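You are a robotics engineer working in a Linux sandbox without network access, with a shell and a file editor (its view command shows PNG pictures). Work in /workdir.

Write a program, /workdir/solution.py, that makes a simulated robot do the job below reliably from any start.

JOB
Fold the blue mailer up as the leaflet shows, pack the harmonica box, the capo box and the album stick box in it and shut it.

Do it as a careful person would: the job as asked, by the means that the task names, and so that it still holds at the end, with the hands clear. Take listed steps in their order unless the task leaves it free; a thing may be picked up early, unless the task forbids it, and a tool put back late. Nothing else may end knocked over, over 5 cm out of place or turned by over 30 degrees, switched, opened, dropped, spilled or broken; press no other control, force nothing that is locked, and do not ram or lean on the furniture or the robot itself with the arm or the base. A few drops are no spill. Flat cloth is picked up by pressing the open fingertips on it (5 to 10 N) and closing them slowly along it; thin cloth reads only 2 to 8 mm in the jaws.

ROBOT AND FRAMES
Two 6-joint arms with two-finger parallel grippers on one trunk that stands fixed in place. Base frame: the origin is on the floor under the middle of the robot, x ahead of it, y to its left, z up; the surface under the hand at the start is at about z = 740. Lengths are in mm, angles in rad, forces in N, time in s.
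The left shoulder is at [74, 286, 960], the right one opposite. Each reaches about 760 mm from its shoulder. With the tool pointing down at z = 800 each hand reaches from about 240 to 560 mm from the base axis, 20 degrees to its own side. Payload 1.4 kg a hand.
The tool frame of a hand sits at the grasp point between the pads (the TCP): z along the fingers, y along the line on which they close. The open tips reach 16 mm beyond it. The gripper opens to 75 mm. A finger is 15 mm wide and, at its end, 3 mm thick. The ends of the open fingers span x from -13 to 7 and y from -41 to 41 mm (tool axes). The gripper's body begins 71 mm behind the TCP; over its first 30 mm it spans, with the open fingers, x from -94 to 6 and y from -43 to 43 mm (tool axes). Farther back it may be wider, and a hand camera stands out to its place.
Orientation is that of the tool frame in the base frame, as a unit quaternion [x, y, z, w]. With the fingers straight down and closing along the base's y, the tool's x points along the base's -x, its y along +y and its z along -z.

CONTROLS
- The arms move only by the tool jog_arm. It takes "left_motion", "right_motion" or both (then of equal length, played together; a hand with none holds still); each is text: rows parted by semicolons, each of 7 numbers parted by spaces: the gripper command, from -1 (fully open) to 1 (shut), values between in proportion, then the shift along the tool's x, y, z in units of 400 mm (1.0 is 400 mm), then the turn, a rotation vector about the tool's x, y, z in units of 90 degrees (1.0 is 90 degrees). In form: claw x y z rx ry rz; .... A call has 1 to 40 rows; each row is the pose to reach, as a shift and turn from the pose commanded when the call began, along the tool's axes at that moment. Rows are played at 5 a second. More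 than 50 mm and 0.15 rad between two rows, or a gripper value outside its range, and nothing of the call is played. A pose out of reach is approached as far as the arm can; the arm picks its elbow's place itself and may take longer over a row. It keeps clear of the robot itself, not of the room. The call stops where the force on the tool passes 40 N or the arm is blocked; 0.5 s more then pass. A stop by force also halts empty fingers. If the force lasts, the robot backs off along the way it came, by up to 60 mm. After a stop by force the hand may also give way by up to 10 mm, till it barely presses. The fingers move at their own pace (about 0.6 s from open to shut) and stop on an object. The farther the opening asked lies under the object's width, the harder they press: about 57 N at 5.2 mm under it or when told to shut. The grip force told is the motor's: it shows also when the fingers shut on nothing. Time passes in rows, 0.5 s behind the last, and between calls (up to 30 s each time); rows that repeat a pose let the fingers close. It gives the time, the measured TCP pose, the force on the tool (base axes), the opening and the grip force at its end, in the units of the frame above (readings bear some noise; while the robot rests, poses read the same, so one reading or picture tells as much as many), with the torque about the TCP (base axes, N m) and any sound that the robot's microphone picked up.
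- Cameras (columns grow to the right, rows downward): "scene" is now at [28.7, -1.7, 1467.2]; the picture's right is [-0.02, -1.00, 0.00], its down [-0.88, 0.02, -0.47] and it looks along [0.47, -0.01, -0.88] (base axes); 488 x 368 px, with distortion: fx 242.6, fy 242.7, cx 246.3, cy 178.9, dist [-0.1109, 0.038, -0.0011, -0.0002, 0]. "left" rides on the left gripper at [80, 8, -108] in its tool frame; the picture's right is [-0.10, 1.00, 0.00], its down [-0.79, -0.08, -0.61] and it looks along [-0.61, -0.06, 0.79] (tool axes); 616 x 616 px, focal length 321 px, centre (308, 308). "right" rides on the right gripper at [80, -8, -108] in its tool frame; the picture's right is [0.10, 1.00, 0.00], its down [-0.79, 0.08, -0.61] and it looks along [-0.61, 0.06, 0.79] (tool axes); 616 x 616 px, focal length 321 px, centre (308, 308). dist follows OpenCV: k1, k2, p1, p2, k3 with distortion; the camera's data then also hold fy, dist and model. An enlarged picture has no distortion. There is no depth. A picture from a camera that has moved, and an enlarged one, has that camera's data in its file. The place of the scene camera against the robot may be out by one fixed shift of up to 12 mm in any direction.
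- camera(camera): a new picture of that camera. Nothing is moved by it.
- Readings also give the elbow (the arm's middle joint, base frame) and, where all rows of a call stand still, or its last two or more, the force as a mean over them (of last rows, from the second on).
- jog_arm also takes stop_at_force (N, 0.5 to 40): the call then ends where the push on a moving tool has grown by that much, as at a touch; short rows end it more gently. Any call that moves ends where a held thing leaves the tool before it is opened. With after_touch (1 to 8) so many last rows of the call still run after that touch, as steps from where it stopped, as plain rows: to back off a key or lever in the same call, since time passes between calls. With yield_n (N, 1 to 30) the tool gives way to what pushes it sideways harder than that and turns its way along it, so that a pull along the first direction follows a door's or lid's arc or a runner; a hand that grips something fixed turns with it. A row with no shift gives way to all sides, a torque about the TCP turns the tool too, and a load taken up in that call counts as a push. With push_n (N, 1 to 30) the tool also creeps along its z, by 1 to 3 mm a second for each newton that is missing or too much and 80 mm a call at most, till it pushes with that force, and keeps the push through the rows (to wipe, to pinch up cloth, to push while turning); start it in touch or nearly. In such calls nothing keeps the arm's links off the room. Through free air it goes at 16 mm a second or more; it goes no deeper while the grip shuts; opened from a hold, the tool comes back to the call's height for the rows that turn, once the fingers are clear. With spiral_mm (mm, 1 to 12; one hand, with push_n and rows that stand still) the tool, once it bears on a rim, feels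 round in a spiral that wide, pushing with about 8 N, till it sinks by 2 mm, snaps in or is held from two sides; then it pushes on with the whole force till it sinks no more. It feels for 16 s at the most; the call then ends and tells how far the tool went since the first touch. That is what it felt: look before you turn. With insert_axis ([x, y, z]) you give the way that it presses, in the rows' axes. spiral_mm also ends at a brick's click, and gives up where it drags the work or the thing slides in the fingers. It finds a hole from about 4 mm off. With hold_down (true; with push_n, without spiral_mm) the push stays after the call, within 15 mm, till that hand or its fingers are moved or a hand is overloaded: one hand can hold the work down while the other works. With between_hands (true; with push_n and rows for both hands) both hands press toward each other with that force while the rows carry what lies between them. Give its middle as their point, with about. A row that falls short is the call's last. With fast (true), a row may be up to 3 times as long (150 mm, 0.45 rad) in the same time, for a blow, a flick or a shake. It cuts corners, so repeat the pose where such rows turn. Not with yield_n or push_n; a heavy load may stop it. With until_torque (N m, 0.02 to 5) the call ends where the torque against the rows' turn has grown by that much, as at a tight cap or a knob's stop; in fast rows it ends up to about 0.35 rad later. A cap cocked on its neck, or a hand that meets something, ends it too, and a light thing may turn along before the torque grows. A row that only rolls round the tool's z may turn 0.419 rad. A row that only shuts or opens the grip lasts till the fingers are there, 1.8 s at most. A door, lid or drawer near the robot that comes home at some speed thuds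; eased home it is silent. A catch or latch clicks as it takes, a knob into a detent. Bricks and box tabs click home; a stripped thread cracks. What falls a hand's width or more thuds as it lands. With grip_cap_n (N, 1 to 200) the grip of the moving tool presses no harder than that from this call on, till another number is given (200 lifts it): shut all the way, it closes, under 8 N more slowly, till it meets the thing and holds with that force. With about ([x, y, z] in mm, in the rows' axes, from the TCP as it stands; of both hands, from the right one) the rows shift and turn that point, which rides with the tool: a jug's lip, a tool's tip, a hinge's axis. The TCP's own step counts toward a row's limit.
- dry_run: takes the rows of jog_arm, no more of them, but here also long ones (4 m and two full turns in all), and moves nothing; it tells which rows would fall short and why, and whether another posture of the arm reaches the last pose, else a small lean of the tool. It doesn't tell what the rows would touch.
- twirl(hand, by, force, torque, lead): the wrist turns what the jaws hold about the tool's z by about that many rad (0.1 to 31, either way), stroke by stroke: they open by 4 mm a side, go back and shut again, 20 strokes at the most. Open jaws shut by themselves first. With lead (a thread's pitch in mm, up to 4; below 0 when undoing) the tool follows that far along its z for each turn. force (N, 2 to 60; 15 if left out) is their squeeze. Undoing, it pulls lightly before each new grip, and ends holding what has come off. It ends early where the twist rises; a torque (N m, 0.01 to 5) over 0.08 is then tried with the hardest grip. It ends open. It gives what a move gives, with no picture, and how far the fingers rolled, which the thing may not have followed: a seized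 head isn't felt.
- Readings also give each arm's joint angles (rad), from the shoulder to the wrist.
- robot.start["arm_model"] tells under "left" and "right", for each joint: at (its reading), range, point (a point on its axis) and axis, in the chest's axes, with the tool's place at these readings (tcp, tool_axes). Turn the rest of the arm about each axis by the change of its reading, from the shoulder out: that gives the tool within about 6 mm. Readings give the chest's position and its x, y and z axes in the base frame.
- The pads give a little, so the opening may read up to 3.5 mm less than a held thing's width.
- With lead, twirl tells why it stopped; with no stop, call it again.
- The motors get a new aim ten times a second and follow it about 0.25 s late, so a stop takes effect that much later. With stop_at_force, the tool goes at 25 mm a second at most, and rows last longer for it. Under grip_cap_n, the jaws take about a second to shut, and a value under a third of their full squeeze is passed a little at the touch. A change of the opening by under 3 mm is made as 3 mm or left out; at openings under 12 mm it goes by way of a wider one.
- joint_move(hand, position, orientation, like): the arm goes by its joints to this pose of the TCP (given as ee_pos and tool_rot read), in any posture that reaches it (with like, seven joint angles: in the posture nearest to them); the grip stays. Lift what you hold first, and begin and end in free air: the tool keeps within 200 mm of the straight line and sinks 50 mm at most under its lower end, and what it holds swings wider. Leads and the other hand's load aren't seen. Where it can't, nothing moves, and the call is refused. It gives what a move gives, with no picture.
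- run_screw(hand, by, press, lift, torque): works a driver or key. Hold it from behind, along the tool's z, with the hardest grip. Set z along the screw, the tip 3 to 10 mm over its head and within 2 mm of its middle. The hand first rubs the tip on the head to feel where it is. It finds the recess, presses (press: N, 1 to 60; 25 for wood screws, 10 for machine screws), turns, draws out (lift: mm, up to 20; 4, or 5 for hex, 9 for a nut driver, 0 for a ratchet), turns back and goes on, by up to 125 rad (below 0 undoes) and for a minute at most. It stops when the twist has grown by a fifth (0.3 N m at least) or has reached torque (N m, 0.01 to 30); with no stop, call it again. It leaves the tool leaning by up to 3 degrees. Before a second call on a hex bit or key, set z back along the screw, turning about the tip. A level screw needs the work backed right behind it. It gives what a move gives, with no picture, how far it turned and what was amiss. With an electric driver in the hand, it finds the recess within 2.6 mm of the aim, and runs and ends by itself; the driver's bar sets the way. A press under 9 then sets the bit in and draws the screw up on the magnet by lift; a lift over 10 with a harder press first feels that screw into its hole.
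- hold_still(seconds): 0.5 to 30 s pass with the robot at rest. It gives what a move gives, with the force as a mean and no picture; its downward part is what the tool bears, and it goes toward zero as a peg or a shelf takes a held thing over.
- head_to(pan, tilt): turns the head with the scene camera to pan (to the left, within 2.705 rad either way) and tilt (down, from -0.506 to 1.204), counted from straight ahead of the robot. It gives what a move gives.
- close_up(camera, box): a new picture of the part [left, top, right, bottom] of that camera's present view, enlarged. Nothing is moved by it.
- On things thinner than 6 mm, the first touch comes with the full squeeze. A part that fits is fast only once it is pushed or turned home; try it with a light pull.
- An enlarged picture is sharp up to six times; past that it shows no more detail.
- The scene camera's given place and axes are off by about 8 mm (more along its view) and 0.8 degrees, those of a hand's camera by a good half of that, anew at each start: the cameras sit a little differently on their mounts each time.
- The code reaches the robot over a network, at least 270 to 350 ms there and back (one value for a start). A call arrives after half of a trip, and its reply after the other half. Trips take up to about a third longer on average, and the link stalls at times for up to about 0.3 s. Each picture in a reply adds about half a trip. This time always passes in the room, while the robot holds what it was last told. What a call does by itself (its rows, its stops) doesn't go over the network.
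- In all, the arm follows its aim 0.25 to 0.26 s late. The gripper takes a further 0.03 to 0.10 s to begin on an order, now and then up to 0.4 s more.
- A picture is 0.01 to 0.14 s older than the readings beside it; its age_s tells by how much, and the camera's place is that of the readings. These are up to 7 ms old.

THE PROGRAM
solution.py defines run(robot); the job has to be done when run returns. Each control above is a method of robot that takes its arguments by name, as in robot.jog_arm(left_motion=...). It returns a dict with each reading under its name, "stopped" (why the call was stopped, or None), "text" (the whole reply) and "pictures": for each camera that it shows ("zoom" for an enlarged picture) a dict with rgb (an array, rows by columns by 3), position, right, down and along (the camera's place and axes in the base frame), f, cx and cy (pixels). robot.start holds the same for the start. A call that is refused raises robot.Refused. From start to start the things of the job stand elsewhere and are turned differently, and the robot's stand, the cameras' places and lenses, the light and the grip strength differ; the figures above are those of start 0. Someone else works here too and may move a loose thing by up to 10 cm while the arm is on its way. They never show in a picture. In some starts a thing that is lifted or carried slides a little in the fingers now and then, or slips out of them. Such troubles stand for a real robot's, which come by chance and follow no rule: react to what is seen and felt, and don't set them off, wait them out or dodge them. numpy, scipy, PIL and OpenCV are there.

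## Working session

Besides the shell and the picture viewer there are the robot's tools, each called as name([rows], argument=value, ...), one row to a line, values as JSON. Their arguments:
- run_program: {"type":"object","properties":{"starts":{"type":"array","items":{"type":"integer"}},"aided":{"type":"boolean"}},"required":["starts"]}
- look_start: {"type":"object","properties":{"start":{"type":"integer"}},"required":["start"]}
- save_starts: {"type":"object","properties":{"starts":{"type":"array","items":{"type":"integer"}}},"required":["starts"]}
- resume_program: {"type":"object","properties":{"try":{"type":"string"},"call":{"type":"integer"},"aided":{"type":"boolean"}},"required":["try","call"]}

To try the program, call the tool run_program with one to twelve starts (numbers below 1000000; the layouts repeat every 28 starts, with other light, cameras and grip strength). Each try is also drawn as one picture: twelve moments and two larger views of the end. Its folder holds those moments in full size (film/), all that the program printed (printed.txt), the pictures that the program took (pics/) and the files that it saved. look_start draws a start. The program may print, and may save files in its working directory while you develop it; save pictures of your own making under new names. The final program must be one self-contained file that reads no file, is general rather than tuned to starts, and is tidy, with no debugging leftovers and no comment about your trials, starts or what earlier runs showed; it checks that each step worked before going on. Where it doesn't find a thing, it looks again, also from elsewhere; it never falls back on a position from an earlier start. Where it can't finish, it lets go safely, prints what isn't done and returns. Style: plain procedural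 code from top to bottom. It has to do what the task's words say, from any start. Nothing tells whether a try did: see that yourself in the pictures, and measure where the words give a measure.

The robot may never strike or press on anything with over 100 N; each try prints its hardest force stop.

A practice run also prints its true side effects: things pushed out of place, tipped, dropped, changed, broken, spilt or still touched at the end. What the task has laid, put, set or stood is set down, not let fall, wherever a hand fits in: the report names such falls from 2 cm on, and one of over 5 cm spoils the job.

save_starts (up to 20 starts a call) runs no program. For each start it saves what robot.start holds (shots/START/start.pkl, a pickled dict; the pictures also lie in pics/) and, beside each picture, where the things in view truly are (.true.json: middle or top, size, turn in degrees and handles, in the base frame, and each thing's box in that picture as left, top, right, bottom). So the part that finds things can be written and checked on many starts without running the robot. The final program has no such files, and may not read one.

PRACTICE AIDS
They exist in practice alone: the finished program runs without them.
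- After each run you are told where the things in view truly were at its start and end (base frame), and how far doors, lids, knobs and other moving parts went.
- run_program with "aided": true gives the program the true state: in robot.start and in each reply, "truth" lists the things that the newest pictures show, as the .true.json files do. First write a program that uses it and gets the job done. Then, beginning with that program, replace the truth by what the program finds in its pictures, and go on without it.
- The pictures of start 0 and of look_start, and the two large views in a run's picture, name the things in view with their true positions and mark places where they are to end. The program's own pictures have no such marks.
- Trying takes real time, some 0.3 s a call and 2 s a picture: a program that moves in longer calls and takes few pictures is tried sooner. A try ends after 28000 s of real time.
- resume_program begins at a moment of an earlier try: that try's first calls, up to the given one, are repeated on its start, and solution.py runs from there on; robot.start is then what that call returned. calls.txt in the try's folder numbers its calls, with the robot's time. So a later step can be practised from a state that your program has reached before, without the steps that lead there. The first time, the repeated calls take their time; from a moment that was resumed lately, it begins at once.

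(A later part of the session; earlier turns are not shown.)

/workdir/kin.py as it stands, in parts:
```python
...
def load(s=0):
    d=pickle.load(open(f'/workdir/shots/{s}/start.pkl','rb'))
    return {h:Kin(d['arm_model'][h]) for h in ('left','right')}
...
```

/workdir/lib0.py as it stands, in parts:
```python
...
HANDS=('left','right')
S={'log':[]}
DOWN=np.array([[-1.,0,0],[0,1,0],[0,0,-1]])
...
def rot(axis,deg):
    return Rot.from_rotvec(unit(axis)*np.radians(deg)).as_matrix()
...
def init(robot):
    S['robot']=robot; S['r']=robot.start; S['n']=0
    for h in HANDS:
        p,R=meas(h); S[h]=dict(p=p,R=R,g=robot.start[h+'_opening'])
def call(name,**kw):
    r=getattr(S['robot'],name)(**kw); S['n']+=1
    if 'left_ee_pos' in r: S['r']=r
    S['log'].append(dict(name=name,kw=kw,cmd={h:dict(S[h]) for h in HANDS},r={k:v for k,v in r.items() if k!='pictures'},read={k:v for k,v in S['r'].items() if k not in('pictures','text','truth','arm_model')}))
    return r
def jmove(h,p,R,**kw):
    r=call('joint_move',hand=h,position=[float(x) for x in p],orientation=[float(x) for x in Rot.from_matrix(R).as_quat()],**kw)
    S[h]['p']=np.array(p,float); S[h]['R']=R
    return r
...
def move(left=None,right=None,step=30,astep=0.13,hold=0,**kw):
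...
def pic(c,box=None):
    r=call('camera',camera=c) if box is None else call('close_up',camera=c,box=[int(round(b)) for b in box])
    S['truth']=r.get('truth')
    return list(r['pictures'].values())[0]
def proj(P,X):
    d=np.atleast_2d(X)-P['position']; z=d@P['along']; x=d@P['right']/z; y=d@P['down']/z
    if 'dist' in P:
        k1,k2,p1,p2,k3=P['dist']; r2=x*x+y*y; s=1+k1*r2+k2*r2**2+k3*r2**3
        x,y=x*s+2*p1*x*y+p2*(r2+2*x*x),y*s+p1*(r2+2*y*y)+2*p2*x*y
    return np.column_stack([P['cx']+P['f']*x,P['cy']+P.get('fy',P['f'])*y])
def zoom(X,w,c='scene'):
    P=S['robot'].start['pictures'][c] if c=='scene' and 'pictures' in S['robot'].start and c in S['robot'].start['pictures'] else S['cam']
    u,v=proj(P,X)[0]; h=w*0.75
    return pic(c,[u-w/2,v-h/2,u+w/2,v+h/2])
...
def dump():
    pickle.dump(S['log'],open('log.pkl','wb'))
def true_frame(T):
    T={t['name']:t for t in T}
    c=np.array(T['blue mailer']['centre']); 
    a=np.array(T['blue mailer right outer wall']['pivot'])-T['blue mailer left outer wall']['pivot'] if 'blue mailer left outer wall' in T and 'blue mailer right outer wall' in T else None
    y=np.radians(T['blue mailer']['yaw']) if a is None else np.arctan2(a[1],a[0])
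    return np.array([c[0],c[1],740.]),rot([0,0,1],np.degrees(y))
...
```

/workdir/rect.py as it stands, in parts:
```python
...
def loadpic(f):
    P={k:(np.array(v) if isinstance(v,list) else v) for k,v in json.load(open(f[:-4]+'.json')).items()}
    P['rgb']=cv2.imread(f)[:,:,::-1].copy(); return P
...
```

View /workdir/tmp/m.png

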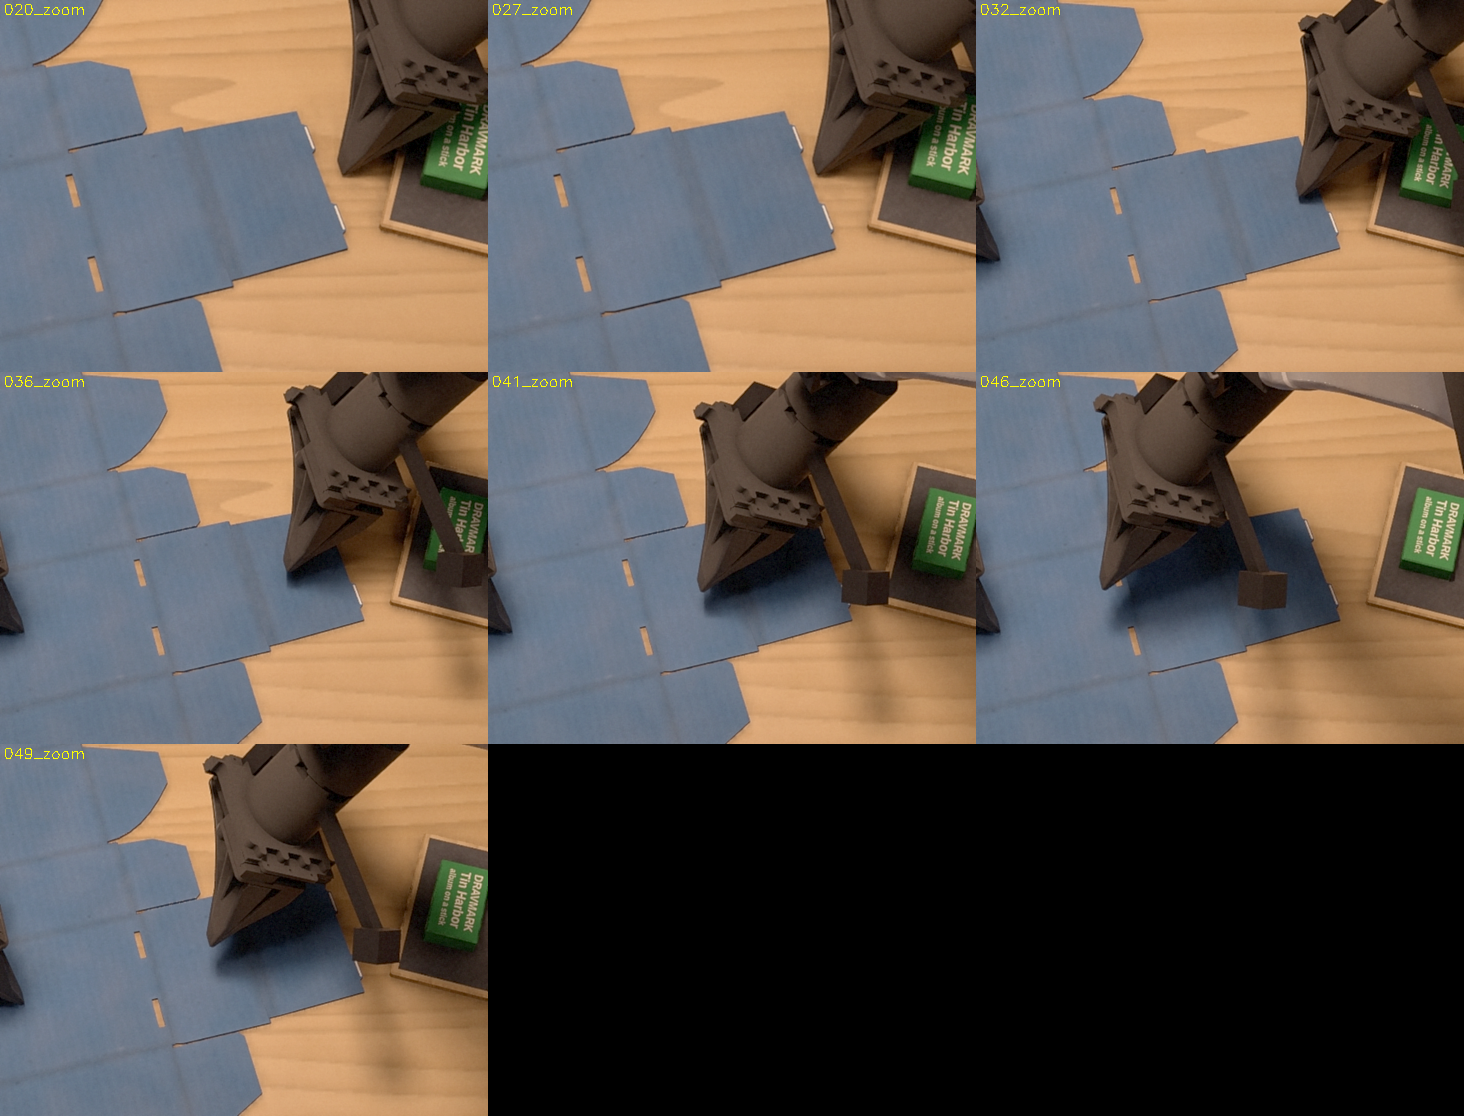

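```bash
cd /workdir; cat >> lib0.py <<'EOF'
IDX=[0,1,3,4,5,6]
class Kin:
    def __init__(s, m, chest=(0,0,960.)):
        s.at=np.array(m['at'])[IDX]; s.rng=np.array(m['range'])[IDX]
        s.pt=np.array(m['point'])[IDX]+chest; s.ax=np.array(m['axis'])[IDX]
        s.ax/=np.linalg.norm(s.ax,axis=1)[:,None]
        s.tcp=np.array(m['tcp'])+chest; s.R=Rot.from_matrix(np.array(m['tool_axes']).T).as_matrix()
    def fk(s,q,full=False):
        R=np.eye(3); t=np.zeros(3); P=[];A=[]
        for i in range(6):
            P.append(R@s.pt[i]+t); A.append(R@s.ax[i])
            a=s.ax[i]; th=q[i]-s.at[i]
            K=np.array([[0,-a[2],a[1]],[a[2],0,-a[0]],[-a[1],a[0],0]])
            Ri=np.eye(3)+np.sin(th)*K+(1-np.cos(th))*K@K
            t=t+R@(s.pt[i]-Ri@s.pt[i]); R=R@Ri
        p=R@s.tcp+t; Rt=R@s.R
        if full: return p,Rt,np.array(P),np.array(A)
        return p,Rt
    def ik(s,p,R,q0=None,n=60):
        q=np.array(s.at if q0 is None else q0,float)
        for _ in range(n):
            pc,Rc,P,A=s.fk(q,True)
            e=np.r_[p-pc,200*Rot.from_matrix(R@Rc.T).as_rotvec()]
            if np.linalg.norm(e)<0.05: break
            J=np.vstack([np.cross(A,pc-P).T,200*A.T])
            dq=np.linalg.solve(J.T@J+100*np.eye(6),J.T@e)
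            dq*=min(1,0.4/np.abs(dq).max())
            q=np.clip(q+dq,s.rng[:,0],s.rng[:,1])
        return q,np.linalg.norm(e)
EOF
cat > e3.py <<'EOF'
def run(robot):
    init(robot)
    c,M=true_frame(robot.start['truth'])
    K={h:Kin(robot.start['arm_model'][h]) for h in HANDS}
    rng=np.random.default_rng(int(c[0]))
    jmove('right',[250,-480,1000],DOWN)
    for h in HANDS:
        sg=1 if h=='left' else -1
        if h=='right':
            move(left=(S['left']['p']*[1,1,0]+[0,0,950],None)); jmove('left',[250,480,1000],DOWN); jmove('right',[380,-150,950],DOWN)
            pic('scene'); zoom(c+M@[0,80,0],230)
        pic(h)
        move(**{h:(None,None,0)},hold=4); pic(h)
        move(**{h:(None,None,75)},hold=3)
        n=0
        while n<20:
            p=c+M@np.array([rng.uniform(-200,200),rng.uniform(-90,150),rng.uniform(90,170)])
            t=rng.uniform(-35,35,2)
            R=rot([1,0,0],t[0]+(0 if h=='left' else 15))@rot([0,1,0],t[1]-10)@rot([0,0,1],rng.uniform(-80,80))@DOWN
            q,e=K[h].ik(p,R)
            if e>1 or (q<K[h].rng[:,0]+0.2).any() or (q>K[h].rng[:,1]-0.2).any() or p[0]<300 or q[2]<0.5: continue
            cam=p+R@[80,0,-108]; al=R@[-.61,0,.79]
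            if al[2]>-0.6: continue
            hit=M.T@(cam+al*(740-cam[2])/al[2]-c)
            if abs(hit[0])>170 or not -100<hit[1]<230: continue
            move(**{h:(p,R)},hold=3); pic(h); n+=1
            if n%2==0:
                for k in range(3):
                    move(**{h:(p+rng.uniform(-15,15,3),Rot.from_rotvec(rng.normal(0,.04,3)).as_matrix()@R)},hold=2)
                    if k==0: call('hold_still',seconds=2)
                pic(h)
    dump()
EOF
cat lib0.py e3.py > solution.py
```

```text
(no output)
```

run_program(starts=[0,9], aided=true)

```text
start 0: the program ran to its end; ended at 276 s after 194 calls; force stops 0; side effects: none; picture: runs/006_start0/film.png
truly, at the start (base frame, mm): blue mailer middle [405.0, 129.0, 741.0], turned -77.0 degrees; harmonica box middle [435.0, -346.0, 756.0], turned 162.0 degrees; blue mailer inside top [409.0, 130.0, 743.0], turned -77.0 degrees; capo box middle [457.0, -277.0, 756.0], turned 162.0 degrees; album stick box middle [479.0, -209.0, 756.0], turned 162.0 degrees; blue mailer front wall middle [312.0, 107.0, 741.0], turned to 0.0 degrees (shut 90.0, open 0.0); blue mailer right front ear middle [342.0, -15.0, 741.0], turned to -0.0 degrees (shut 90.0, open 0.0); order board middle [457.0, -277.0, 744.0], turned 162.0 degrees; blue mailer right inner wall middle [455.0, -84.0, 741.0], turned to 0.0 degrees (shut 90.0, open 0.0); blue mailer right wall top middle [446.0, -46.0, 741.0], turned to 0.0 degrees (shut 90.0, open 0.0); blue mailer left front ear middle [284.0, 231.0, 741.0], turned to -0.0 degrees (shut 90.0, open 0.0); blue mailer right outer wall middle [437.0, -7.0, 741.0], turned to -0.0 degrees (shut 90.0, open 0.0); blue mailer left outer wall middle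 [373.0, 265.0, 741.0], turned to -0.0 degrees (shut 90.0, open 0.0); blue mailer back wall middle [498.0, 151.0, 741.0], turned to -0.0 degrees (shut 90.0, open 0.0); blue mailer right back ear middle [525.0, 28.0, 741.0], turned to 0.0 degrees (shut 90.0, open 0.0); blue mailer left wall top middle [364.0, 304.0, 741.0], turned to 0.0 degrees (shut 90.0, open 0.0)
truly, at the end (base frame, mm): blue mailer middle [410.0, 131.0, 742.0], turned -77.0 degrees; harmonica box middle [435.0, -346.0, 756.0], turned 162.0 degrees; blue mailer inside top [414.0, 132.0, 743.0], turned -77.0 degrees; capo box middle [457.0, -277.0, 756.0], turned 162.0 degrees; album stick box middle [479.0, -209.0, 756.0], turned 162.0 degrees; blue mailer left front ear middle [290.0, 232.0, 742.0], turned to 0.0 degrees (shut 90.0, open 0.0); blue mailer left outer wall middle [378.0, 267.0, 742.0], turned to 0.0 degrees (shut 90.0, open 0.0); blue mailer left wall top middle [369.0, 306.0, 742.0], turned to 0.0 degrees (shut 90.0, open 0.0); blue mailer front wall middle [317.0, 109.0, 742.0], turned to 0.0 degrees (shut 90.0, open 0.0); blue mailer left inner wall middle [360.0, 344.0, 742.0], turned to 0.0 degrees (shut 90.0, open 0.0); blue mailer left back ear middle [473.0, 275.0, 742.0], turned to 0.0 degrees (shut 90.0, open 0.0); blue mailer back wall middle [503.0, 152.0, 741.0], turned to -0.0 degrees (shut 90.0, open 0.0); blue mailer right front ear middle [347.0, -14.0, 742.0], turned to 0.0 degrees (shut 90.0, open 0.0); blue mailer right outer wall middle [442.0, -6.0, 742.0], turned to 0.0 degrees (shut 90.0, open 0.0); blue mailer left lid wing middle [567.0, 290.0, 742.0], turned to 0.0 degrees (shut 90.0, open 0.0); blue mailer lid middle [595.0, 174.0, 742.0], turned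 to 0.0 degrees (shut 90.0, open 0.0)
truly, parts that move: blue mailer front wall turns from 90 (shut) to 0 (open) degrees: 0 at the start, 0 to 0 on the way, 0 at the end; blue mailer right front ear turns from 90 (shut) to 0 (open) degrees: -0 at the start, -0 to -0 on the way, 0 at the end; blue mailer right inner wall turns from 90 (shut) to 0 (open) degrees: 0 at the start, 0 to 0 on the way, 0 at the end; blue mailer right wall top turns from 90 (shut) to 0 (open) degrees: 0 at the start, 0 to 0 on the way, -0 at the end; blue mailer left front ear turns from 90 (shut) to 0 (open) degrees: -0 at the start, -0 to -0 on the way, 0 at the end; blue mailer right outer wall turns from 90 (shut) to 0 (open) degrees: -0 at the start, -0 to -0 on the way, 0 at the end; blue mailer left outer wall turns from 90 (shut) to 0 (open) degrees: -0 at the start, -0 to -0 on the way, 0 at the end; blue mailer back wall turns from 90 (shut) to 0 (open) degrees: -0 at the start, -0 to -0 on the way, -0 at the end

start 9: the program ran to its end; ended at 320 s after 194 calls; force stops 0; side effects: none; picture: runs/006_start9/film.png
truly, at the start (base frame, mm): blue mailer middle [357.0, 87.0, 741.0], turned -105.0 degrees; harmonica box middle [329.0, -275.0, 756.0], turned 52.0 degrees; blue mailer inside top [361.0, 86.0, 743.0], turned -105.0 degrees; capo box middle [385.0, -319.0, 756.0], turned 52.0 degrees; album stick box middle [442.0, -364.0, 756.0], turned 52.0 degrees; blue mailer right front ear middle [233.0, -10.0, 741.0], turned to -0.0 degrees (shut 90.0, open 0.0); blue mailer right outer wall middle [320.0, -48.0, 741.0], turned to -0.0 degrees (shut 90.0, open 0.0); blue mailer front wall middle [265.0, 112.0, 741.0], turned to 0.0 degrees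 (shut 90.0, open 0.0); blue mailer right wall top middle [309.0, -87.0, 741.0], turned to 0.0 degrees (shut 90.0, open 0.0); blue mailer right inner wall middle [299.0, -125.0, 741.0], turned to 0.0 degrees (shut 90.0, open 0.0); blue mailer right back ear middle [414.0, -60.0, 741.0], turned to 0.0 degrees (shut 90.0, open 0.0); order board middle [385.0, -319.0, 744.0], turned 52.0 degrees; blue mailer back wall middle [449.0, 61.0, 741.0], turned to -0.0 degrees (shut 90.0, open 0.0); blue mailer left front ear middle [300.0, 234.0, 741.0], turned to -0.0 degrees (shut 90.0, open 0.0); blue mailer left outer wall middle [394.0, 222.0, 741.0], turned to -0.0 degrees (shut 90.0, open 0.0); blue mailer right lid wing middle [508.0, -79.0, 741.0], turned to 0.0 degrees (shut 90.0, open 0.0)
truly, at the end (base frame, mm): blue mailer middle [357.0, 87.0, 741.0], turned -105.0 degrees; harmonica box middle [329.0, -275.0, 756.0], turned 52.0 degrees; blue mailer inside top [361.0, 86.0, 743.0], turned -105.0 degrees; capo box middle [385.0, -319.0, 756.0], turned 52.0 degrees; album stick box middle [442.0, -364.0, 756.0], turned 52.0 degrees; blue mailer right front ear middle [233.0, -10.0, 741.0], turned to -0.0 degrees (shut 90.0, open 0.0); blue mailer right outer wall middle [320.0, -48.0, 741.0], turned to -0.0 degrees (shut 90.0, open 0.0); blue mailer right wall top middle [309.0, -87.0, 741.0], turned to 0.0 degrees (shut 90.0, open 0.0); blue mailer right inner wall middle [299.0, -125.0, 741.0], turned to 0.0 degrees (shut 90.0, open 0.0); blue mailer right back ear middle [414.0, -60.0, 741.0], turned to 0.0 degrees (shut 90.0, open 0.0); blue mailer front wall middle [265.0, 112.0, 741.0], turned to 0.0 degrees (shut 90.0, open 0.0); blue mailer back wall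 middle [449.0, 61.0, 741.0], turned to -0.0 degrees (shut 90.0, open 0.0); blue mailer right lid wing middle [508.0, -79.0, 741.0], turned to 0.0 degrees (shut 90.0, open 0.0); blue mailer left front ear middle [300.0, 234.0, 741.0], turned to -0.0 degrees (shut 90.0, open 0.0); blue mailer lid middle [540.0, 36.0, 741.0], turned to -0.0 degrees (shut 90.0, open 0.0); blue mailer left outer wall middle [394.0, 222.0, 741.0], turned to -0.0 degrees (shut 90.0, open 0.0)
truly, parts that move: blue mailer right front ear turns from 90 (shut) to 0 (open) degrees: -0 at the start, -0 to -0 on the way, -0 at the end; blue mailer right outer wall turns from 90 (shut) to 0 (open) degrees: -0 at the start, -0 to -0 on the way, -0 at the end; blue mailer front wall turns from 90 (shut) to 0 (open) degrees: 0 at the start, 0 to 0 on the way, 0 at the end; blue mailer right wall top turns from 90 (shut) to 0 (open) degrees: 0 at the start, 0 to 0 on the way, 0 at the end; blue mailer right inner wall turns from 90 (shut) to 0 (open) degrees: 0 at the start, 0 to 0 on the way, 0 at the end; blue mailer right back ear turns from 90 (shut) to 0 (open) degrees: 0 at the start, 0 to 0 on the way, 0 at the end; blue mailer back wall turns from 90 (shut) to 0 (open) degrees: -0 at the start, -0 to -0 on the way, -0 at the end; blue mailer left front ear turns from 90 (shut) to 0 (open) degrees: -0 at the start, -0 to -0 on the way, -0 at the end
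```

```bash
cd /workdir; cat > t.py <<'EOF'
from rect import *
np.set_printoptions(precision=1,suppress=True,linewidth=200)
for run in ('runs/006_start9','runs/006_start0'):
  L=pickle.load(open(run+'/log.pkl','rb'))
  K={h:Kin(pickle.load(open('shots/0/start.pkl','rb'))['arm_model'][h]) for h in HANDS}
  print(run,[ (i,[t['centre'] for t in l['r']['truth'] if t['name']=='blue mailer']) for i,l in enumerate(L) if i%12==0 and 'truth' in l['r']][:0])
  for h in HANDS:
    prev=None;E=[];D=[]
    for i,l in enumerate(L):
        if l['name']!='jog_arm' or h+'_motion' not in l['kw']: continue
        # cmd after the call is in the next entry
        c=L[i+1]['cmd'][h]; q=np.array(l['read'][h+'_joint angles'])[IDX]
        qc,e=K[h].ik(c['p'],c['R'],q)
        if prev is not None:
            E.append((q-qc)*1000);D.append((qc-prev)*1000)
        prev=qc
    E=np.array(E);D=np.array(D)
    print(h)
    for j in range(6):
        s=''
        for lo,hi in((-1e4,-300),(-300,-60),(-60,-25),(25,60),(60,300),(300,1e4)):
            m=(D[:,j]>lo)&(D[:,j]<hi)
            s+=' | %5.1f±%4.1f'%(E[m,j].mean(),E[m,j].std()) if m.any() else ' |           '
        print(j,s)
EOF
python3 t.py
```

```text
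runs/006_start9 []
left
0  |   3.6± 2.8 |   1.8± 3.7 |   1.5± 0.5 |  -3.5± 1.7 |  -4.7± 2.1 |  -1.3± 1.8
1  |  16.3± 7.5 |  22.0± 5.8 |  17.1± 7.4 | -19.2± 2.5 | -19.4± 6.8 |  -9.5±19.5
2  |  12.2± 6.5 |  13.5± 9.3 |  17.4± 3.1 |  -7.3± 1.3 |  -7.2± 7.0 |  -8.9± 2.0
3  |  16.1± 3.9 |  13.0± 3.2 |   9.5± 8.3 | -11.9± 3.4 | -12.3± 4.1 | -12.2±12.6
4  |  14.8± 2.4 |  11.6± 7.8 |  13.1± 3.2 | -12.0± 3.1 | -11.5± 4.9 | -17.1± 1.3
5  |  10.7± 2.2 |  10.4± 1.8 |  11.1± 1.8 |  -8.2± 3.0 | -10.7± 2.8 |  -9.5± 3.0
right
0  |  89.4±110.3 |  20.3±44.3 | -35.1±97.0 | -27.8±78.1 |  11.9±76.5 |  -1.6± 2.8
1  | -148.8±277.5 | -133.8±178.1 |  22.0± 0.0 | -70.0±133.6 | -214.5±216.0 | -300.3±327.2
2  | 107.0±300.7 | 368.1±260.0 |  15.3± 4.6 |  -5.7± 0.0 | 141.2±210.8 | 197.3±314.7
3  | -248.2±301.0 | -23.1±167.3 | -28.4±75.3 | -67.1±95.8 | -367.1±294.7 | -10.6±138.4
4  | 188.0±203.6 | -50.9±232.2 |  -3.3±34.0 | -115.5±259.9 |  80.5±109.4 | -134.1±199.3
5  | 554.8±474.2 | 619.1±462.5 |  10.8± 1.5 | 282.8±465.9 | 536.6±448.2 | 262.3±387.8
runs/006_start0 []
left
0  | 493.9±253.7 | 254.5±165.8 | 285.8±296.8 | -11.5±90.6 | 420.2±162.1 | -138.4±138.8
1  | 217.4±327.2 | 531.3±273.9 | 277.1±334.4 | 236.8±170.1 | 256.5±336.6 | 101.1±197.9
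2  | -136.4±309.2 | -606.7±557.3 | -399.8±485.6 | -495.5± 0.0 | -536.8±507.8 | -427.7±507.6
3  | 442.0±508.9 | 156.4±544.9 | 406.6±380.6 | -101.6±312.9 | 303.1±396.2 | -106.8±337.1
4  | 149.6±197.9 |  41.9±233.4 | -427.0±389.1 | -199.3±280.1 | -110.1±316.8 | -452.1±434.2
5  | 1596.4±454.6 | 1008.4±470.2 | 909.0±179.0 | 1082.3±256.5 | 702.8±507.5 | 957.4±420.7
right
0  | 456.2± 0.0 | 241.2±160.0 | 188.0±187.0 | 312.8±28.3 |  72.8±134.7 | 241.3±193.3
1  | 375.0±107.2 | 267.3±194.6 | 310.7±89.9 | 269.5±260.5 | 217.5±183.7 | -123.2±401.4
2  | -236.7±365.5 | -196.0±226.1 | -112.9±179.5 | -779.8± 0.0 | -301.4±266.0 | -333.0±309.0
3  | -112.4±280.2 | -125.6±143.3 | -230.6±66.9 | -110.4±138.9 | -157.1±116.3 | -75.6±129.5
4  |  10.8±161.7 | -197.5±208.9 | -267.9±264.4 | -351.7±343.2 | -166.9±153.6 | -586.2±514.4
5  | 451.5±783.1 | 310.4±631.0 | 223.0±289.3 |  56.0±101.6 | 243.7±543.8 |  58.0±177.9
```

```bash
cd /workdir; cat > t.py <<'EOF'
from rect import *
for run in ('runs/006_start9','runs/006_start0'):
  L=pickle.load(open(run+'/log.pkl','rb'))
  n=0
  for i,l in enumerate(L):
    ex=[x for x in l['r']['text'].split('\n') if not x.startswith(('left_','right_','chest','head','clock','taken','left joints','right joints'))]
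    if ex and l['name']=='jog_arm':
        h='left' if 'left_motion' in l['kw'] else 'right'
        print(i,ex,L[i+1]['cmd'][h]['p'],l['read'][h+'_ee_pos'],l['read'][h+'_joint angles'],[k for k in l['r'] if not k.startswith(('left_','right_','chest','head','clock'))]); n+=1
        if n>3: break
EOF
python3 t.py
```

```text
151 ["right hand out of reach, approached as far as the arm can: row 8 (row 8: the arm can't take that pose from this posture; short by 6.0 mm and 0.122 rad)"] [377.4  82.6 840.6] [369.8, 152.5, 887.3] [0.867, 1.196, 0.0, 0.36, 1.337, 1.456, 1.023] ['stopped', 'text', 'right hand out of reach, approached as far as the arm can', "right joints allow a turn about the tool's z of", 'truth']
153 ["right hand out of reach, approached as far as the arm can: row 1 (row 1: the arm can't take that pose from this posture; short by 10.0 mm and 0.017 rad)"] [364.2  79.9 853.3] [365.4, 150.9, 866.3] [0.876, 1.227, 0.0, 0.374, 1.33, 1.468, 1.019] ['stopped', 'text', 'right hand out of reach, approached as far as the arm can', "right joints allow a turn about the tool's z of", 'truth']
158 ['right hand out of reach, approached as far as the arm can: row 11 (row 11: joint 6 at its end (1 is at the shoulder); short by 4.0 mm and 0.175 rad)'] [421.2  77.3 895.4] [379.2, 84.6, 868.6] [0.728, 0.492, 0.0, 1.943, 0.11, 1.347, 2.046] ['stopped', 'text', 'right hand out of reach, approached as far as the arm can', "right joints allow a turn about the tool's z of", 'truth']
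160 ['right hand out of reach, approached as far as the arm can: row 1 (row 1: joint 6 at its end (1 is at the shoulder); short by 19.0 mm and 0.07 rad)'] [302.4  98.2 846.3] [376.0, 88.4, 871.8] [0.73, 0.49, 0.0, 1.946, 0.094, 1.319, 2.046] ['stopped', 'text', 'right hand out of reach, approached as far as the arm can', "right joints allow a turn about the tool's z of", 'truth']
12 ['left hand out of reach, approached as far as the arm can: row 1 (row 1: joint 4 at its end (1 is at the shoulder); short by 7.0 mm and 0.035 rad)'] [474.8  10.7 845.3] [481.2, 11.8, 846.6] [0.501, 1.21, 0.0, 0.476, 1.48, 1.531, 1.489] ['stopped', 'text', 'left hand out of reach, approached as far as the arm can', "left joints allow a turn about the tool's z of", 'truth']
14 ['left hand out of reach, approached as far as the arm can: row 1 (row 1: joint 4 at its end (1 is at the shoulder); short by 7.0 mm and 0.087 rad)'] [491.7 193.1 860.6] [473.7, 15.8, 847.9] [0.501, 1.216, 0.0, 0.461, 1.524, 1.527, 1.478] ['stopped', 'text', 'left hand out of reach, approached as far as the arm can', "left joints allow a turn about the tool's z of", 'truth']
16 ['left hand out of reach, approached as far as the arm can: row 5 (row 5: joint 6 at its end (1 is at the shoulder); short by 4.0 mm and 0.052 rad)'] [314.1 225.5 850.3] [492.6, -13.3, 822.0] [0.553, 0.953, 0.0, 1.08, 0.976, 1.567, 2.044] ['stopped', 'text', 'left hand out of reach, approached as far as the arm can', "left joints allow a turn about the tool's z of", 'truth']
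18 ['left hand out of reach, approached as far as the arm can: row 1 (row 1: joint 6 at its end (1 is at the shoulder); short by 11.0 mm and 0.035 rad)'] [299.3 234.1 840.5] [488.0, -9.5, 818.9] [0.555, 0.939, 0.0, 1.115, 0.967, 1.578, 2.049] ['stopped', 'text', 'left hand out of reach, approached as far as the arm can', "left joints allow a turn about the tool's z of", 'truth']
```

```bash
cd /workdir; cat > t.py <<'EOF'
from rect import *
np.set_printoptions(precision=2,suppress=True,linewidth=200)
K={h:Kin(pickle.load(open('shots/0/start.pkl','rb'))['arm_model'][h]) for h in HANDS}
for run,h in (('runs/006_start9','left'),('runs/005_start0','right'),('runs/005_start0','left')):
    L=pickle.load(open(run+'/log.pkl','rb'))
    E=[];T=[];Q=[]
    for i,l in enumerate(L[:-1]):
        if l['name']!='jog_arm' or h+'_motion' not in l['kw']: continue
        c=L[i+1]['cmd'][h]; q=np.array(l['read'][h+'_joint angles'])[IDX]
        qc,e=K[h].ik(c['p'],c['R'],q)
        p,R,P,A=K[h].fk(q,True)
        J=np.vstack([np.cross(A,p-P).T/1000,A.T])
        T.append(J.T@np.r_[l['read'].get(h+'_mean force',l['read'][h+'_ft_force']),l['read'][h+'_moment']]);E.append(q-qc);Q.append(q)
    E=np.array(E);T=np.array(T)
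    for j in range(6):
        a=np.polyfit(E[:,j],T[:,j],1); print(j,a,np.std(T[:,j]-np.polyval(a,E[:,j])).round(3),end=' ; ')
    print()
    if run.endswith('9'):
        for e,t in list(zip(E,T))[:16]: print((e*1000).round(0),t)
EOF
python3 t.py
```

```text
0 [13.05  0.01] 0.185 ; 1 [-4.41  0.05] 0.151 ; 2 [36.42 -0.11] 0.232 ; 3 [-17.92   0.04] 0.292 ; 4 [ 1.16 -0.02] 0.076 ; 5 [0.99 0.01] 0.043 ; 
[ 1. -1.  0.  0. -0.  1.] [-0.02  0.02  0.02  0.02  0.01 -0.01]
[ 1. -1.  0.  0. -0.  1.] [-0.11  0.02  0.03  0.04  0.07  0.  ]
[  3.  -5.  -6.   9. -15.   7.] [ 0.14 -0.03 -0.13 -0.06 -0.09 -0.01]
[ 7. 16. -9. 16. 16.  9.] [ 0.14  0.03 -0.35 -0.27 -0.07 -0.02]
[  6.  13.  -2. -13.  16.  13.] [ 0.11 -0.04 -0.32 -0.27 -0.06 -0.01]
[ -8.   5.  -8. -10. -10.  -3.] [-0.02 -0.12 -0.34 -0.21 -0.01 -0.02]
[ -7. -19.  15.  -9.  10. -10.] [-0.12  0.17  0.62  0.39  0.04  0.06]
[ -3. -20.  20. -16. -10. -10.] [-0.11  0.23  0.57  0.34  0.    0.  ]
[  4.  18. -12.  16.  13.  -9.] [-0.13 -0.12 -0.52 -0.32  0.05  0.04]
[ -6.  12.  13.  17. -15. -13.] [-0.14  0.11  0.01 -0.05  0.12 -0.04]
[  2. -11.  -3.  10.  16.  11.] [-0.01 -0.12 -0.14  0.   -0.03  0.05]
[ -4. -13.  12.  -7. -13. -14.] [ 0.18  0.18  0.53  0.28 -0.06 -0.02]
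[ -8. -20.  16.  -9. -14.   9.] [-0.16  0.24  0.72  0.47  0.06  0.05]
[  2. -16.   9.  -3.  18. -13.] [0.24 0.17 0.58 0.36 0.02 0.02]
[ 1.  5. -8. 12. 16.  5.] [-0.09 -0.2  -0.45 -0.24 -0.01  0.01]
[ -3. -21.  18. -16.  19.  11.] [ 0.21  0.1   0.51  0.38 -0.    0.05]
0 [63.97 -0.14] 0.326 ; 1 [14.87 -0.62] 0.937 ; 2 [56.45 -0.32] 0.403 ; 3 [ 9.31 -0.22] 0.33 ; 4 [9.11 0.06] 0.143 ; 5 [ 6.3 -0. ] 0.038 ; 
0 [90.3  0. ] 0.127 ; 1 [74.01  1.52] 0.095 ; 2 [43.68 -0.25] 0.189 ; 3 [13.05 -0.07] 0.065 ; 4 [12.94 -0.24] 0.033 ; 5 [-13.95   0.16] 0.014 ; 
```

```bash
cd /workdir; cat > vis0.py <<'EOF'
from rect import *
from scipy.ndimage import map_coordinates
HALF=[(11,-131.8),(100.5,-131.8),(100.5,-130),(130,-127.7),(154.4,-114),(154.4,-66),(150.5,-62),None,(156,-60.2),(176.6,-60.2),(176.6,-56.3),(253.5,-53),(253.5,-43),None,(253.5,-18),(253.5,18),None,(253.5,43),(253.5,53),(176.6,56.3),(176.6,60.2),(156,60.2),None,(150.5,62),(154.4,66),(154.4,114),(130,127.7),(115,129),None,(115,139.5),(125,146),(135,155),(145,167),(155,182),(155,216),(92.3,238.5),(92.3,245.5),None,(87,247),(87,288),None,(64,311),(0,311)]
def outline(step=4):
    P=[];N=[];I=[]
    for sg in (1,-1):
        for k,(a,b) in enumerate(zip(HALF,HALF[1:])):
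            if a is None or b is None: continue
            a=np.array(a,float);b=np.array(b,float);L=np.linalg.norm(b-a)
            if L<8: continue
            t=(b-a)/L
            for s in np.arange(2.5,L-2.4,step):
                P.append([sg*(a+s*t)[0],(a+s*t)[1],2.8]);N.append([sg*t[1],-t[0],0]);I.append(k)
    return np.array(P),np.array(N),np.array(I)
def blueness(rgb):
    f=cv2.GaussianBlur(rgb.astype(np.float32),(0,0),0.8)
    return (f[...,2]-f[...,0])/(f[...,2]+f[...,0]+12),f
def moved(P,x,piv):
    Q=dict(P);R=Rot.from_rotvec(x[3:]).as_matrix()
    Q['position']=piv+R@(P['position']-piv)+x[:3]
    for k in('right','down','along'):Q[k]=R@P[k]
    return Q
def edges(P,X,N,B,F,rad):
    uv=proj(P,X);n=proj(P,X+N*0.5)-uv;t=proj(P,X+np.cross([0,0,1],N)*.5)-uv
    nn=np.column_stack([t[:,1],-t[:,0]]);nn/=np.linalg.norm(nn,axis=1)[:,None];nn*=np.sign((nn*n).sum(1))[:,None]
    s=np.arange(-rad-4,rad+4.01,0.5)
    g=uv[:,None]+s[None,:,None]*nn[:,None]
    b=map_coordinates(B,[g[...,1]-.5,g[...,0]-.5],order=1,cval=np.nan)
    r=map_coordinates(F[...,0],[g[...,1]-.5,g[...,0]-.5],order=1,cval=np.nan)
    k=8
    inn=b[:,:-2*k];out=b[:,2*k:]
    ok=(inn>0.0)&(out<-0.25)&(r[:,2*k:]>1.5*r[:,:-2*k])&(r[:,2*k:]>45)
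    gr=b[:,k-1:-k-1]-b[:,k+1:b.shape[1]-k+1]
    sc=np.where(ok,gr,-1);sc=np.nan_to_num(sc,nan=-1)
    i=np.argmax(sc*(1-0.3*np.abs(s[k:-k])/rad),1);good=(sc[np.arange(len(i)),i]>0.02)&((X-P['position'])@P['along']>20)
    return uv+s[k:-k][i][:,None]*nn,nn,good
def fitcam(P,X,N,rads=(45,45,25,12,6,3,3)):
    B,F=blueness(P['rgb'])
    for rad in rads:
        e,nn,good=edges(P,X,N,B,F,rad)
        if good.sum()<30: return None,0,0
        x=np.zeros(6);piv=P['position']
        res=lambda x:((proj(moved(P,x,piv),X[good])-e[good])*nn[good]).sum(1)
        for it in range(6):
            r=res(x);J=np.column_stack([(res(x+d)-r)/d.sum() for d in np.diag([.1]*3+[1e-4]*3)])
            w=1/(1+(r/max(0.7,rad/(3+2*it)))**2)
            H=J.T@(J*w[:,None]);x=x-np.linalg.solve(H+np.diag([.01*rad]*3+[10*rad]*3),J.T@(w*r))
        r=res(x);P=moved(P,x,piv)
    P['H']=H;P['res']=(r,good)
    return P,(np.abs(r)<1.5).sum(),np.median(np.abs(r))
def camR(P): return np.column_stack([P['right'],P['down'],P['along']])
EOF
cat > t.py <<'EOF'
from vis0 import *
np.set_printoptions(precision=1,suppress=True,linewidth=200)
O,ON,OI=outline()
out=[]
for run in ('runs/006_start9','runs/006_start0'):
    L=pickle.load(open(run+'/log.pkl','rb'))
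    pl=[l for l in L if l['name'] in('camera','close_up')]
    fs=[f for f in sorted(glob.glob(run+'/pics/*.png')) if '/000' not in f]
    print(len(pl),len(fs)); 
    for l,f in zip(pl,fs):
        T=l['r']['truth']
        if not any(t['name']=='blue mailer' for t in T): continue
        c,M=true_frame(T); M=rot([0,0,1],-105.3 if run.endswith('9') else -76.8)
        P=loadpic(f);Q,n,md=fitcam(P,c+O@M.T,ON@M.T)
        h=l['kw']['camera']
        if Q is None or n<60: continue
        dR=camR(Q)@camR(P).T
        if h=='scene': print('scene',Q['position']-P['position'],np.degrees(Rot.from_matrix(dR).as_rotvec()),n,md);continue
        p=np.array(l['read'][h+'_ee_pos']);R=Rot.from_quat(l['read'][h+'_tool_rot']).as_matrix()
        pt=Q['position']+dR@(p-P['position'])
        out.append(dict(run=run,h=h,f=f,q=np.array(l['read'][h+'_joint angles'])[IDX],dp=pt-p,dR=dR,n=n,md=md,H=Q['H'],res=Q['res'],l=l,sc=P['f']/np.linalg.norm(c+O@M.T-Q['position'],axis=1)))
        if len(out)%4==0: print(f[-13:],c[:2],n,round(md,2),'dp',pt-p,'dR',np.degrees(Rot.from_matrix(dR).as_rotvec()),'tool',np.degrees(R.T@Rot.from_matrix(dR).as_rotvec()))
pickle.dump(out,open('tmp/cal.pkl','wb'))
EOF
time python3 t.py
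```

```text
66 66
/011_left.png [357.  87.] 235 0.01 dp [-0.5  0.7 -7. ] dR [1.1 2.3 1. ] tool [ 1.8  1.8 -0.7]
/028_left.png [357.  87.] 213 0.03 dp [ 5.2  0.9 -4.9] dR [0.2 2.7 0.9] tool [-1.3  1.9 -1.8]
/042_left.png [357.  87.] 140 0.03 dp [ 4.8  0.8 -4.3] dR [-0.1  2.8  1.2] tool [-2.   1.4 -1.9]
/057_left.png [357.  87.] 146 0.02 dp [  3.4   3.1 -10.7] dR [2.1 1.1 1.7] tool [ 0.2  2.9 -0.3]
/075_left.png [357.  87.] 133 0.02 dp [ 3.   0.4 -4.2] dR [0.4 2.5 1.4] tool [ 0.6  2.5 -1.3]
/089_left.png [357.  87.] 152 0.01 dp [  5.9   6.7 -10. ] dR [0.1 2.5 0.1] tool [-2.3  0.8 -0.7]
/102_left.png [357.  87.] 146 0.02 dp [-2.3 -3.4 -5.2] dR [0.4 2.2 1.1] tool [ 1.9  1.2 -1.1]
/119_left.png [357.  87.] 123 0.05 dp [  5.3   4.6 -10.4] dR [1.6 1.7 1. ] tool [1.5 1.8 1. ]
scene [ -2.8 -10.9  12.5] [0.1 0.5 0.1] 348 0.01644726285146013
scene [-1.4 -9.3  3.7] [0.  0.4 0.1] 369 0.005515469276715792
133_right.png [357.  87.] 224 0.02 dp [  4.8 -13.3  -1.5] dR [-4.6  0.7 -0.3] tool [ 4.6 -0.7  0.4]
149_right.png [357.  87.] 187 0.01 dp [  1.3  -1.6 -10.4] dR [-2.8  3.6 -0.9] tool [3.5 0.4 3. ]
161_right.png [357.  87.] 215 0.02 dp [  3.4 -10.3  -5.4] dR [-4.6  1.9  0. ] tool [3.9 1.4 2.7]
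174_right.png [357.  87.] 104 0.01 dp [  3.4 -11.7 -14. ] dR [-5.1  1.4 -1.2] tool [ 4.3 -3.2  0.8]
191_right.png [357.  87.] 129 0.02 dp [  4.8  -5.3 -17.7] dR [-4.7  2.4 -1.4] tool [ 3.1 -4.3  1.2]
203_right.png [357.  87.] 169 0.06 dp [  3.5 -10.1  -2. ] dR [-4.3  1.5 -0.3] tool [ 4.4 -0.8  1. ]
219_right.png [357.  87.] 146 0.02 dp [  1.  -10.1  -3.3] dR [-4.   1.1 -0.1] tool [ 3.4 -2.3 -0.5]
66 66
/002_left.png [405. 129.] 281 0.01 dp [10.7  3.2 -7. ] dR [ 1.6 -0.8 -0.2] tool [-1.6 -0.8  0.2]
/017_left.png [405. 129.] 71 0.01 dp [ 5.4  9.2 -9.2] dR [ 1.4 -0.7 -0.5] tool [-0.2 -1.6  0.4]
/030_left.png [405. 129.] 105 0.02 dp [  2.   10.5 -10.7] dR [ 1.6 -0.2  0.1] tool [-0.3 -1.6  0.1]
/044_left.png [405. 129.] 117 0.02 dp [ -1.1  10.1 -11.7] dR [ 1.9 -0.1 -0.3] tool [ 0.  -1.8  0.6]
/061_left.png [405. 129.] 173 0.01 dp [11.2  4.7 -8.2] dR [ 1.3 -0.9 -0.5] tool [-1.5 -0.6 -0.2]
/074_left.png [405. 129.] 97 0.01 dp [ -1.9   9.2 -13. ] dR [ 1.6 -0.6 -0.3] tool [ 0.1 -1.7  0.2]
/088_left.png [405. 129.] 96 0.02 dp [  1.1   7.6 -15.5] dR [ 1.4 -0.6  0.5] tool [ 0.5 -1.5 -0.3]
/105_left.png [405. 129.] 97 0.02 dp [ -1.2   5.9 -16.3] dR [ 1.3 -0.3  0.1] tool [ 0.1 -1.4 -0.1]
scene [-0.5  2.9 10.7] [-0.4 -0.2 -0.3] 362 0.012773959690392548
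scene [3.2 4.  2.1] [-0.3 -0.3 -0.2] 369 0.006927955500675844
122_right.png [405. 129.] 135 0.01 dp [ 3.4  6.4 -6.3] dR [ 2.4 -2.4 -1.8] tool [-2.3 -2.5  1.8]
136_right.png [405. 129.] 243 0.01 dp [-0.   6.1 -7. ] dR [ 1.7 -1.2 -1.6] tool [-2.1 -1.6 -0. ]
149_right.png [405. 129.] 123 0.02 dp [-6.4  4.7 -5.7] dR [ 2.5 -0.5 -1.3] tool [-2.6  1.   0.2]
166_right.png [405. 129.] 127 0.0 dp [-5.8  0.8 -7.1] dR [ 2.1 -1.2 -2. ] tool [-2.5  1.7  0.4]
179_right.png [405. 129.] 112 0.01 dp [-5.1 10.  -3.1] dR [ 2.6  0.2 -1.2] tool [-2.7 -0.6  0.7]
191_right.png [405. 129.] 152 0.01 dp [-2.6  7.6  2.2] dR [ 2.9  0.1 -0.4] tool [-2.9  0.4  0.5]
207_right.png [405. 129.] 113 0.01 dp [-6.6  8.5 -0.7] dR [ 1.8 -0.2 -0.6] tool [-1.7 -0.8 -0.5]
219_right.png [410. 131.] 85 0.01 dp [ 5.7 21.3 28.2] dR [ 6.4 -3.6 -1. ] tool [-5.8  0.2 -4.7]
real	0m6.642s
user	0m6.343s
sys	0m0.332s
```

```bash
cd /workdir; python3 - <<'EOF'
import re
s=open('vis0.py').read()
s=s.replace("    return uv+s[k:-k][i][:,None]*nn,nn,good","    a=np.arange(len(i));j=np.clip(i,1,gr.shape[1]-2);g0,g1,g2=gr[a,j-1],gr[a,j],gr[a,j+1]\n    sub=np.nan_to_num(np.clip(0.5*(g2-g0)/np.maximum(2*g1-g0-g2,1e-6),-1,1))*0.5\n    return uv+(s[k:-k][i]+sub)[:,None]*nn,nn,good")
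s=s.replace("(1-0.3*np.abs(s[k:-k])/rad)","(1-0.3*np.abs(s[k:-k])/max(rad,30))")
open('vis0.py','w').write(s)
EOF
python3 t.py > /dev/null; cat > t2.py <<'EOF'
from vis0 import *
from scipy.optimize import least_squares
np.set_printoptions(precision=1,suppress=True,linewidth=200)
D=pickle.load(open('tmp/cal.pkl','rb'))
K={h:Kin(pickle.load(open('shots/0/start.pkl','rb'))['arm_model'][h]) for h in HANDS}
O,ON,OI=outline()
R_=[[] for _ in O]
for d in D:
    r,g=d['res']
    for i,x,s in zip(np.where(g)[0],r,d['sc'][g]):
        if abs(x)<2: R_[i].append(x/s)
print('edge res',{int(k):round(float(np.mean(sum([R_[i] for i in np.where(OI==k)[0]],[]))),2) for k in np.unique(OI)}, 'med',np.median([d['md'] for d in D]))
def grav(k,q):
    p,R,P,A=k.fk(q,True)
    cs=[(P[1]+P[2])/2,(P[2]+P[3])/2,P[3]*.5+P[4]*.5,P[5],p+R@[-40,0,-100]];ms=[1.4,1.0,0.45,0.4,0.7]
    t=np.zeros(6)
    for j in range(1,6):
        for c,m in list(zip(cs,ms))[j-1:]: t[j]+=A[j]@np.cross(c-P[j],[0,0,-9.81*m])/1000
    return t
for run in ('runs/006_start9','runs/006_start0'):
  for h in HANDS:
    d=[x for x in D if x['run']==run and x['h']==h and x['n']>90 and abs(x['dp']).max()<25]
    G=[grav(K[h],x['q']) for x in d]
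    def res(x,mode):
        out=[]
        for e,g in zip(d,G):
            dq=x[:6]/1000
            if mode>=1: dq=dq+x[12:18]*g/1000
            if mode>=2: dq=dq+x[18:24]*np.tanh(g/0.05)/1000
            p0,R0=K[h].fk(e['q']);p,R=K[h].fk(e['q']+dq)
            cam=np.array([80,8 if h=='left' else -8,-108.])
            Rc=R@Rot.from_rotvec(x[9:12]/1000).as_matrix();pc=p+R@(cam+x[6:9])
            Rm=e['dR']@R0;pm=p0+e['dp']+Rm@cam
            out+=[*((pc-Rc@cam)-(pm-Rm@cam)),*(Rot.from_matrix(Rc@Rm.T).as_rotvec()*200)]
        return np.r_[out,x[:6]/40,x[6:9]/4,x[9:12]/8,x[12:18]/10,x[18:]/10]
    for mode in (0,1,2):
        s=least_squares(res,np.zeros(24),args=(mode,),loss='soft_l1');r=s.fun[:len(d)*6].reshape(-1,6)
        print(run[-6:],h,len(d),mode,'rms',r.std(0),'off',s.x[:6],'cam',s.x[6:12],'flex',s.x[12:18] if mode else '',s.x[18:] if mode>1 else '')
EOF
python3 t2.py
```

```text
edge res {0: 0.02, 2: 0.06, 3: -0.04, 4: -0.08, 8: -0.1, 10: 0.0, 11: -0.41, 14: -0.19, 17: -0.07, 18: 0.2, 20: 0.19, 24: 0.03, 25: 0.45, 26: 0.55, 29: 1.12, 30: 1.25, 31: 1.11, 32: 0.44, 33: -0.27, 34: -0.07, 38: 0.25, 41: -0.11} med 0.191092550740561
start9 left 32 0 rms [1.4 2.2 1.2 0.7 0.6 0.9] off [-15.   29.1 -33.   45.4  -5.7   6.7] cam [-4.9 -1.8  3.9 -4.   3.9  0.4] flex  
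start9 left 32 1 rms [0.9 2.1 1.1 0.7 0.7 0.9] off [-15.3  28.8 -37.2  45.6  -5.3   6.7] cam [-4.8 -2.   4.5 -3.8  3.7  0.5] flex [ 0.   0.1  0.2 13.6 -5.6  1.5] 
start9 left 32 2 rms [0.9 2.1 1.1 0.7 0.7 0.8] off [-15.2  27.1 -33.4  47.5  -5.    6.6] cam [-4.8 -1.9  4.7 -3.7  2.8  0.5] flex [-0.   0.2 -0.5 13.  -2.8  0.4] [-0.   1.4 -1.6  0.5 -1.3 10. ]
start9 right 31 0 rms [2.5 3.6 2.6 1.5 1.8 0.6] off [ -4.9  44.9 -60.3  86.   37.    2.8] cam [-1.4 -1.1  0.9  3.5 -4.1  0.7] flex  
start9 right 31 1 rms [2.  3.2 2.4 1.6 1.7 0.6] off [ -8.5  49.5 -64.4  83.7  43.2  -1.1] cam [ 0.3 -1.4  2.   0.8  2.5  0.6] flex [ 0.  -0.6 -0.3 22.6 -6.7 -0.6] 
start9 right 31 2 rms [2.  3.1 2.4 1.6 1.7 0.6] off [ -8.5  47.9 -62.1  82.7  42.7  -1.6] cam [ 0.3 -1.4  1.8  1.4  2.7  0.6] flex [ -0.   -0.6  -0.3  22.4 -14.5  -0.2] [-0.   2.  -2.2  0.1  2.3 -4.8]
start0 left 26 0 rms [1.  1.2 1.  0.8 0.9 0.7] off [ 5.3 10.1 -7.   6.7 23.9  1.8] cam [-9.1  1.5  6.3  0.3 -5.5 -0.9] flex  
start0 left 26 1 rms [1.  1.2 0.9 0.8 0.7 0.7] off [  5.8   4.3 -13.7   6.3  27.9   2.4] cam [-9.2  1.   6.5  1.  -1.5 -0.7] flex [-0.   0.3  1.8  7.7 -3.5  0.6] 
start0 left 26 2 rms [1.  1.2 0.9 0.8 0.8 0.6] off [ 5.5  5.5 -8.7  5.7 27.6  2.5] cam [-9.1  1.1  6.3  1.3 -2.3 -0.7] flex [-0.   0.2  0.8  2.3 -1.   0.3] [ 0.   0.3 -0.5  2.4 -1.4  9.3]
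start0 right 26 0 rms [3.1 3.8 3.3 1.6 1.6 0.9] off [ 12.3 -24.9  52.7 -71.4  -9.2  37. ] cam [ -3.   -3.8   6.  -11.5  -3.8   2.7] flex  
start0 right 26 1 rms [2.8 3.3 3.1 1.7 1.6 0.9] off [ 11.8 -51.7  25.7 -67.1 -11.8  36.9] cam [ -3.1  -3.8   6.5 -10.1  -4.4   2.7] flex [ 0.   2.1  5.2 -6.5  3.7  1.7] 
start0 right 26 2 rms [2.8 3.3 3.  1.7 1.5 0.7] off [ 11.5 -50.7  28.  -65.3 -15.8  40.9] cam [-3.  -3.9  7.1 -9.8 -5.3  2.7] flex [-0.   2.2  4.  -5.7  0.6  0.5] [-0.  -2.   1.4  1.6  4.9 22.3]
```

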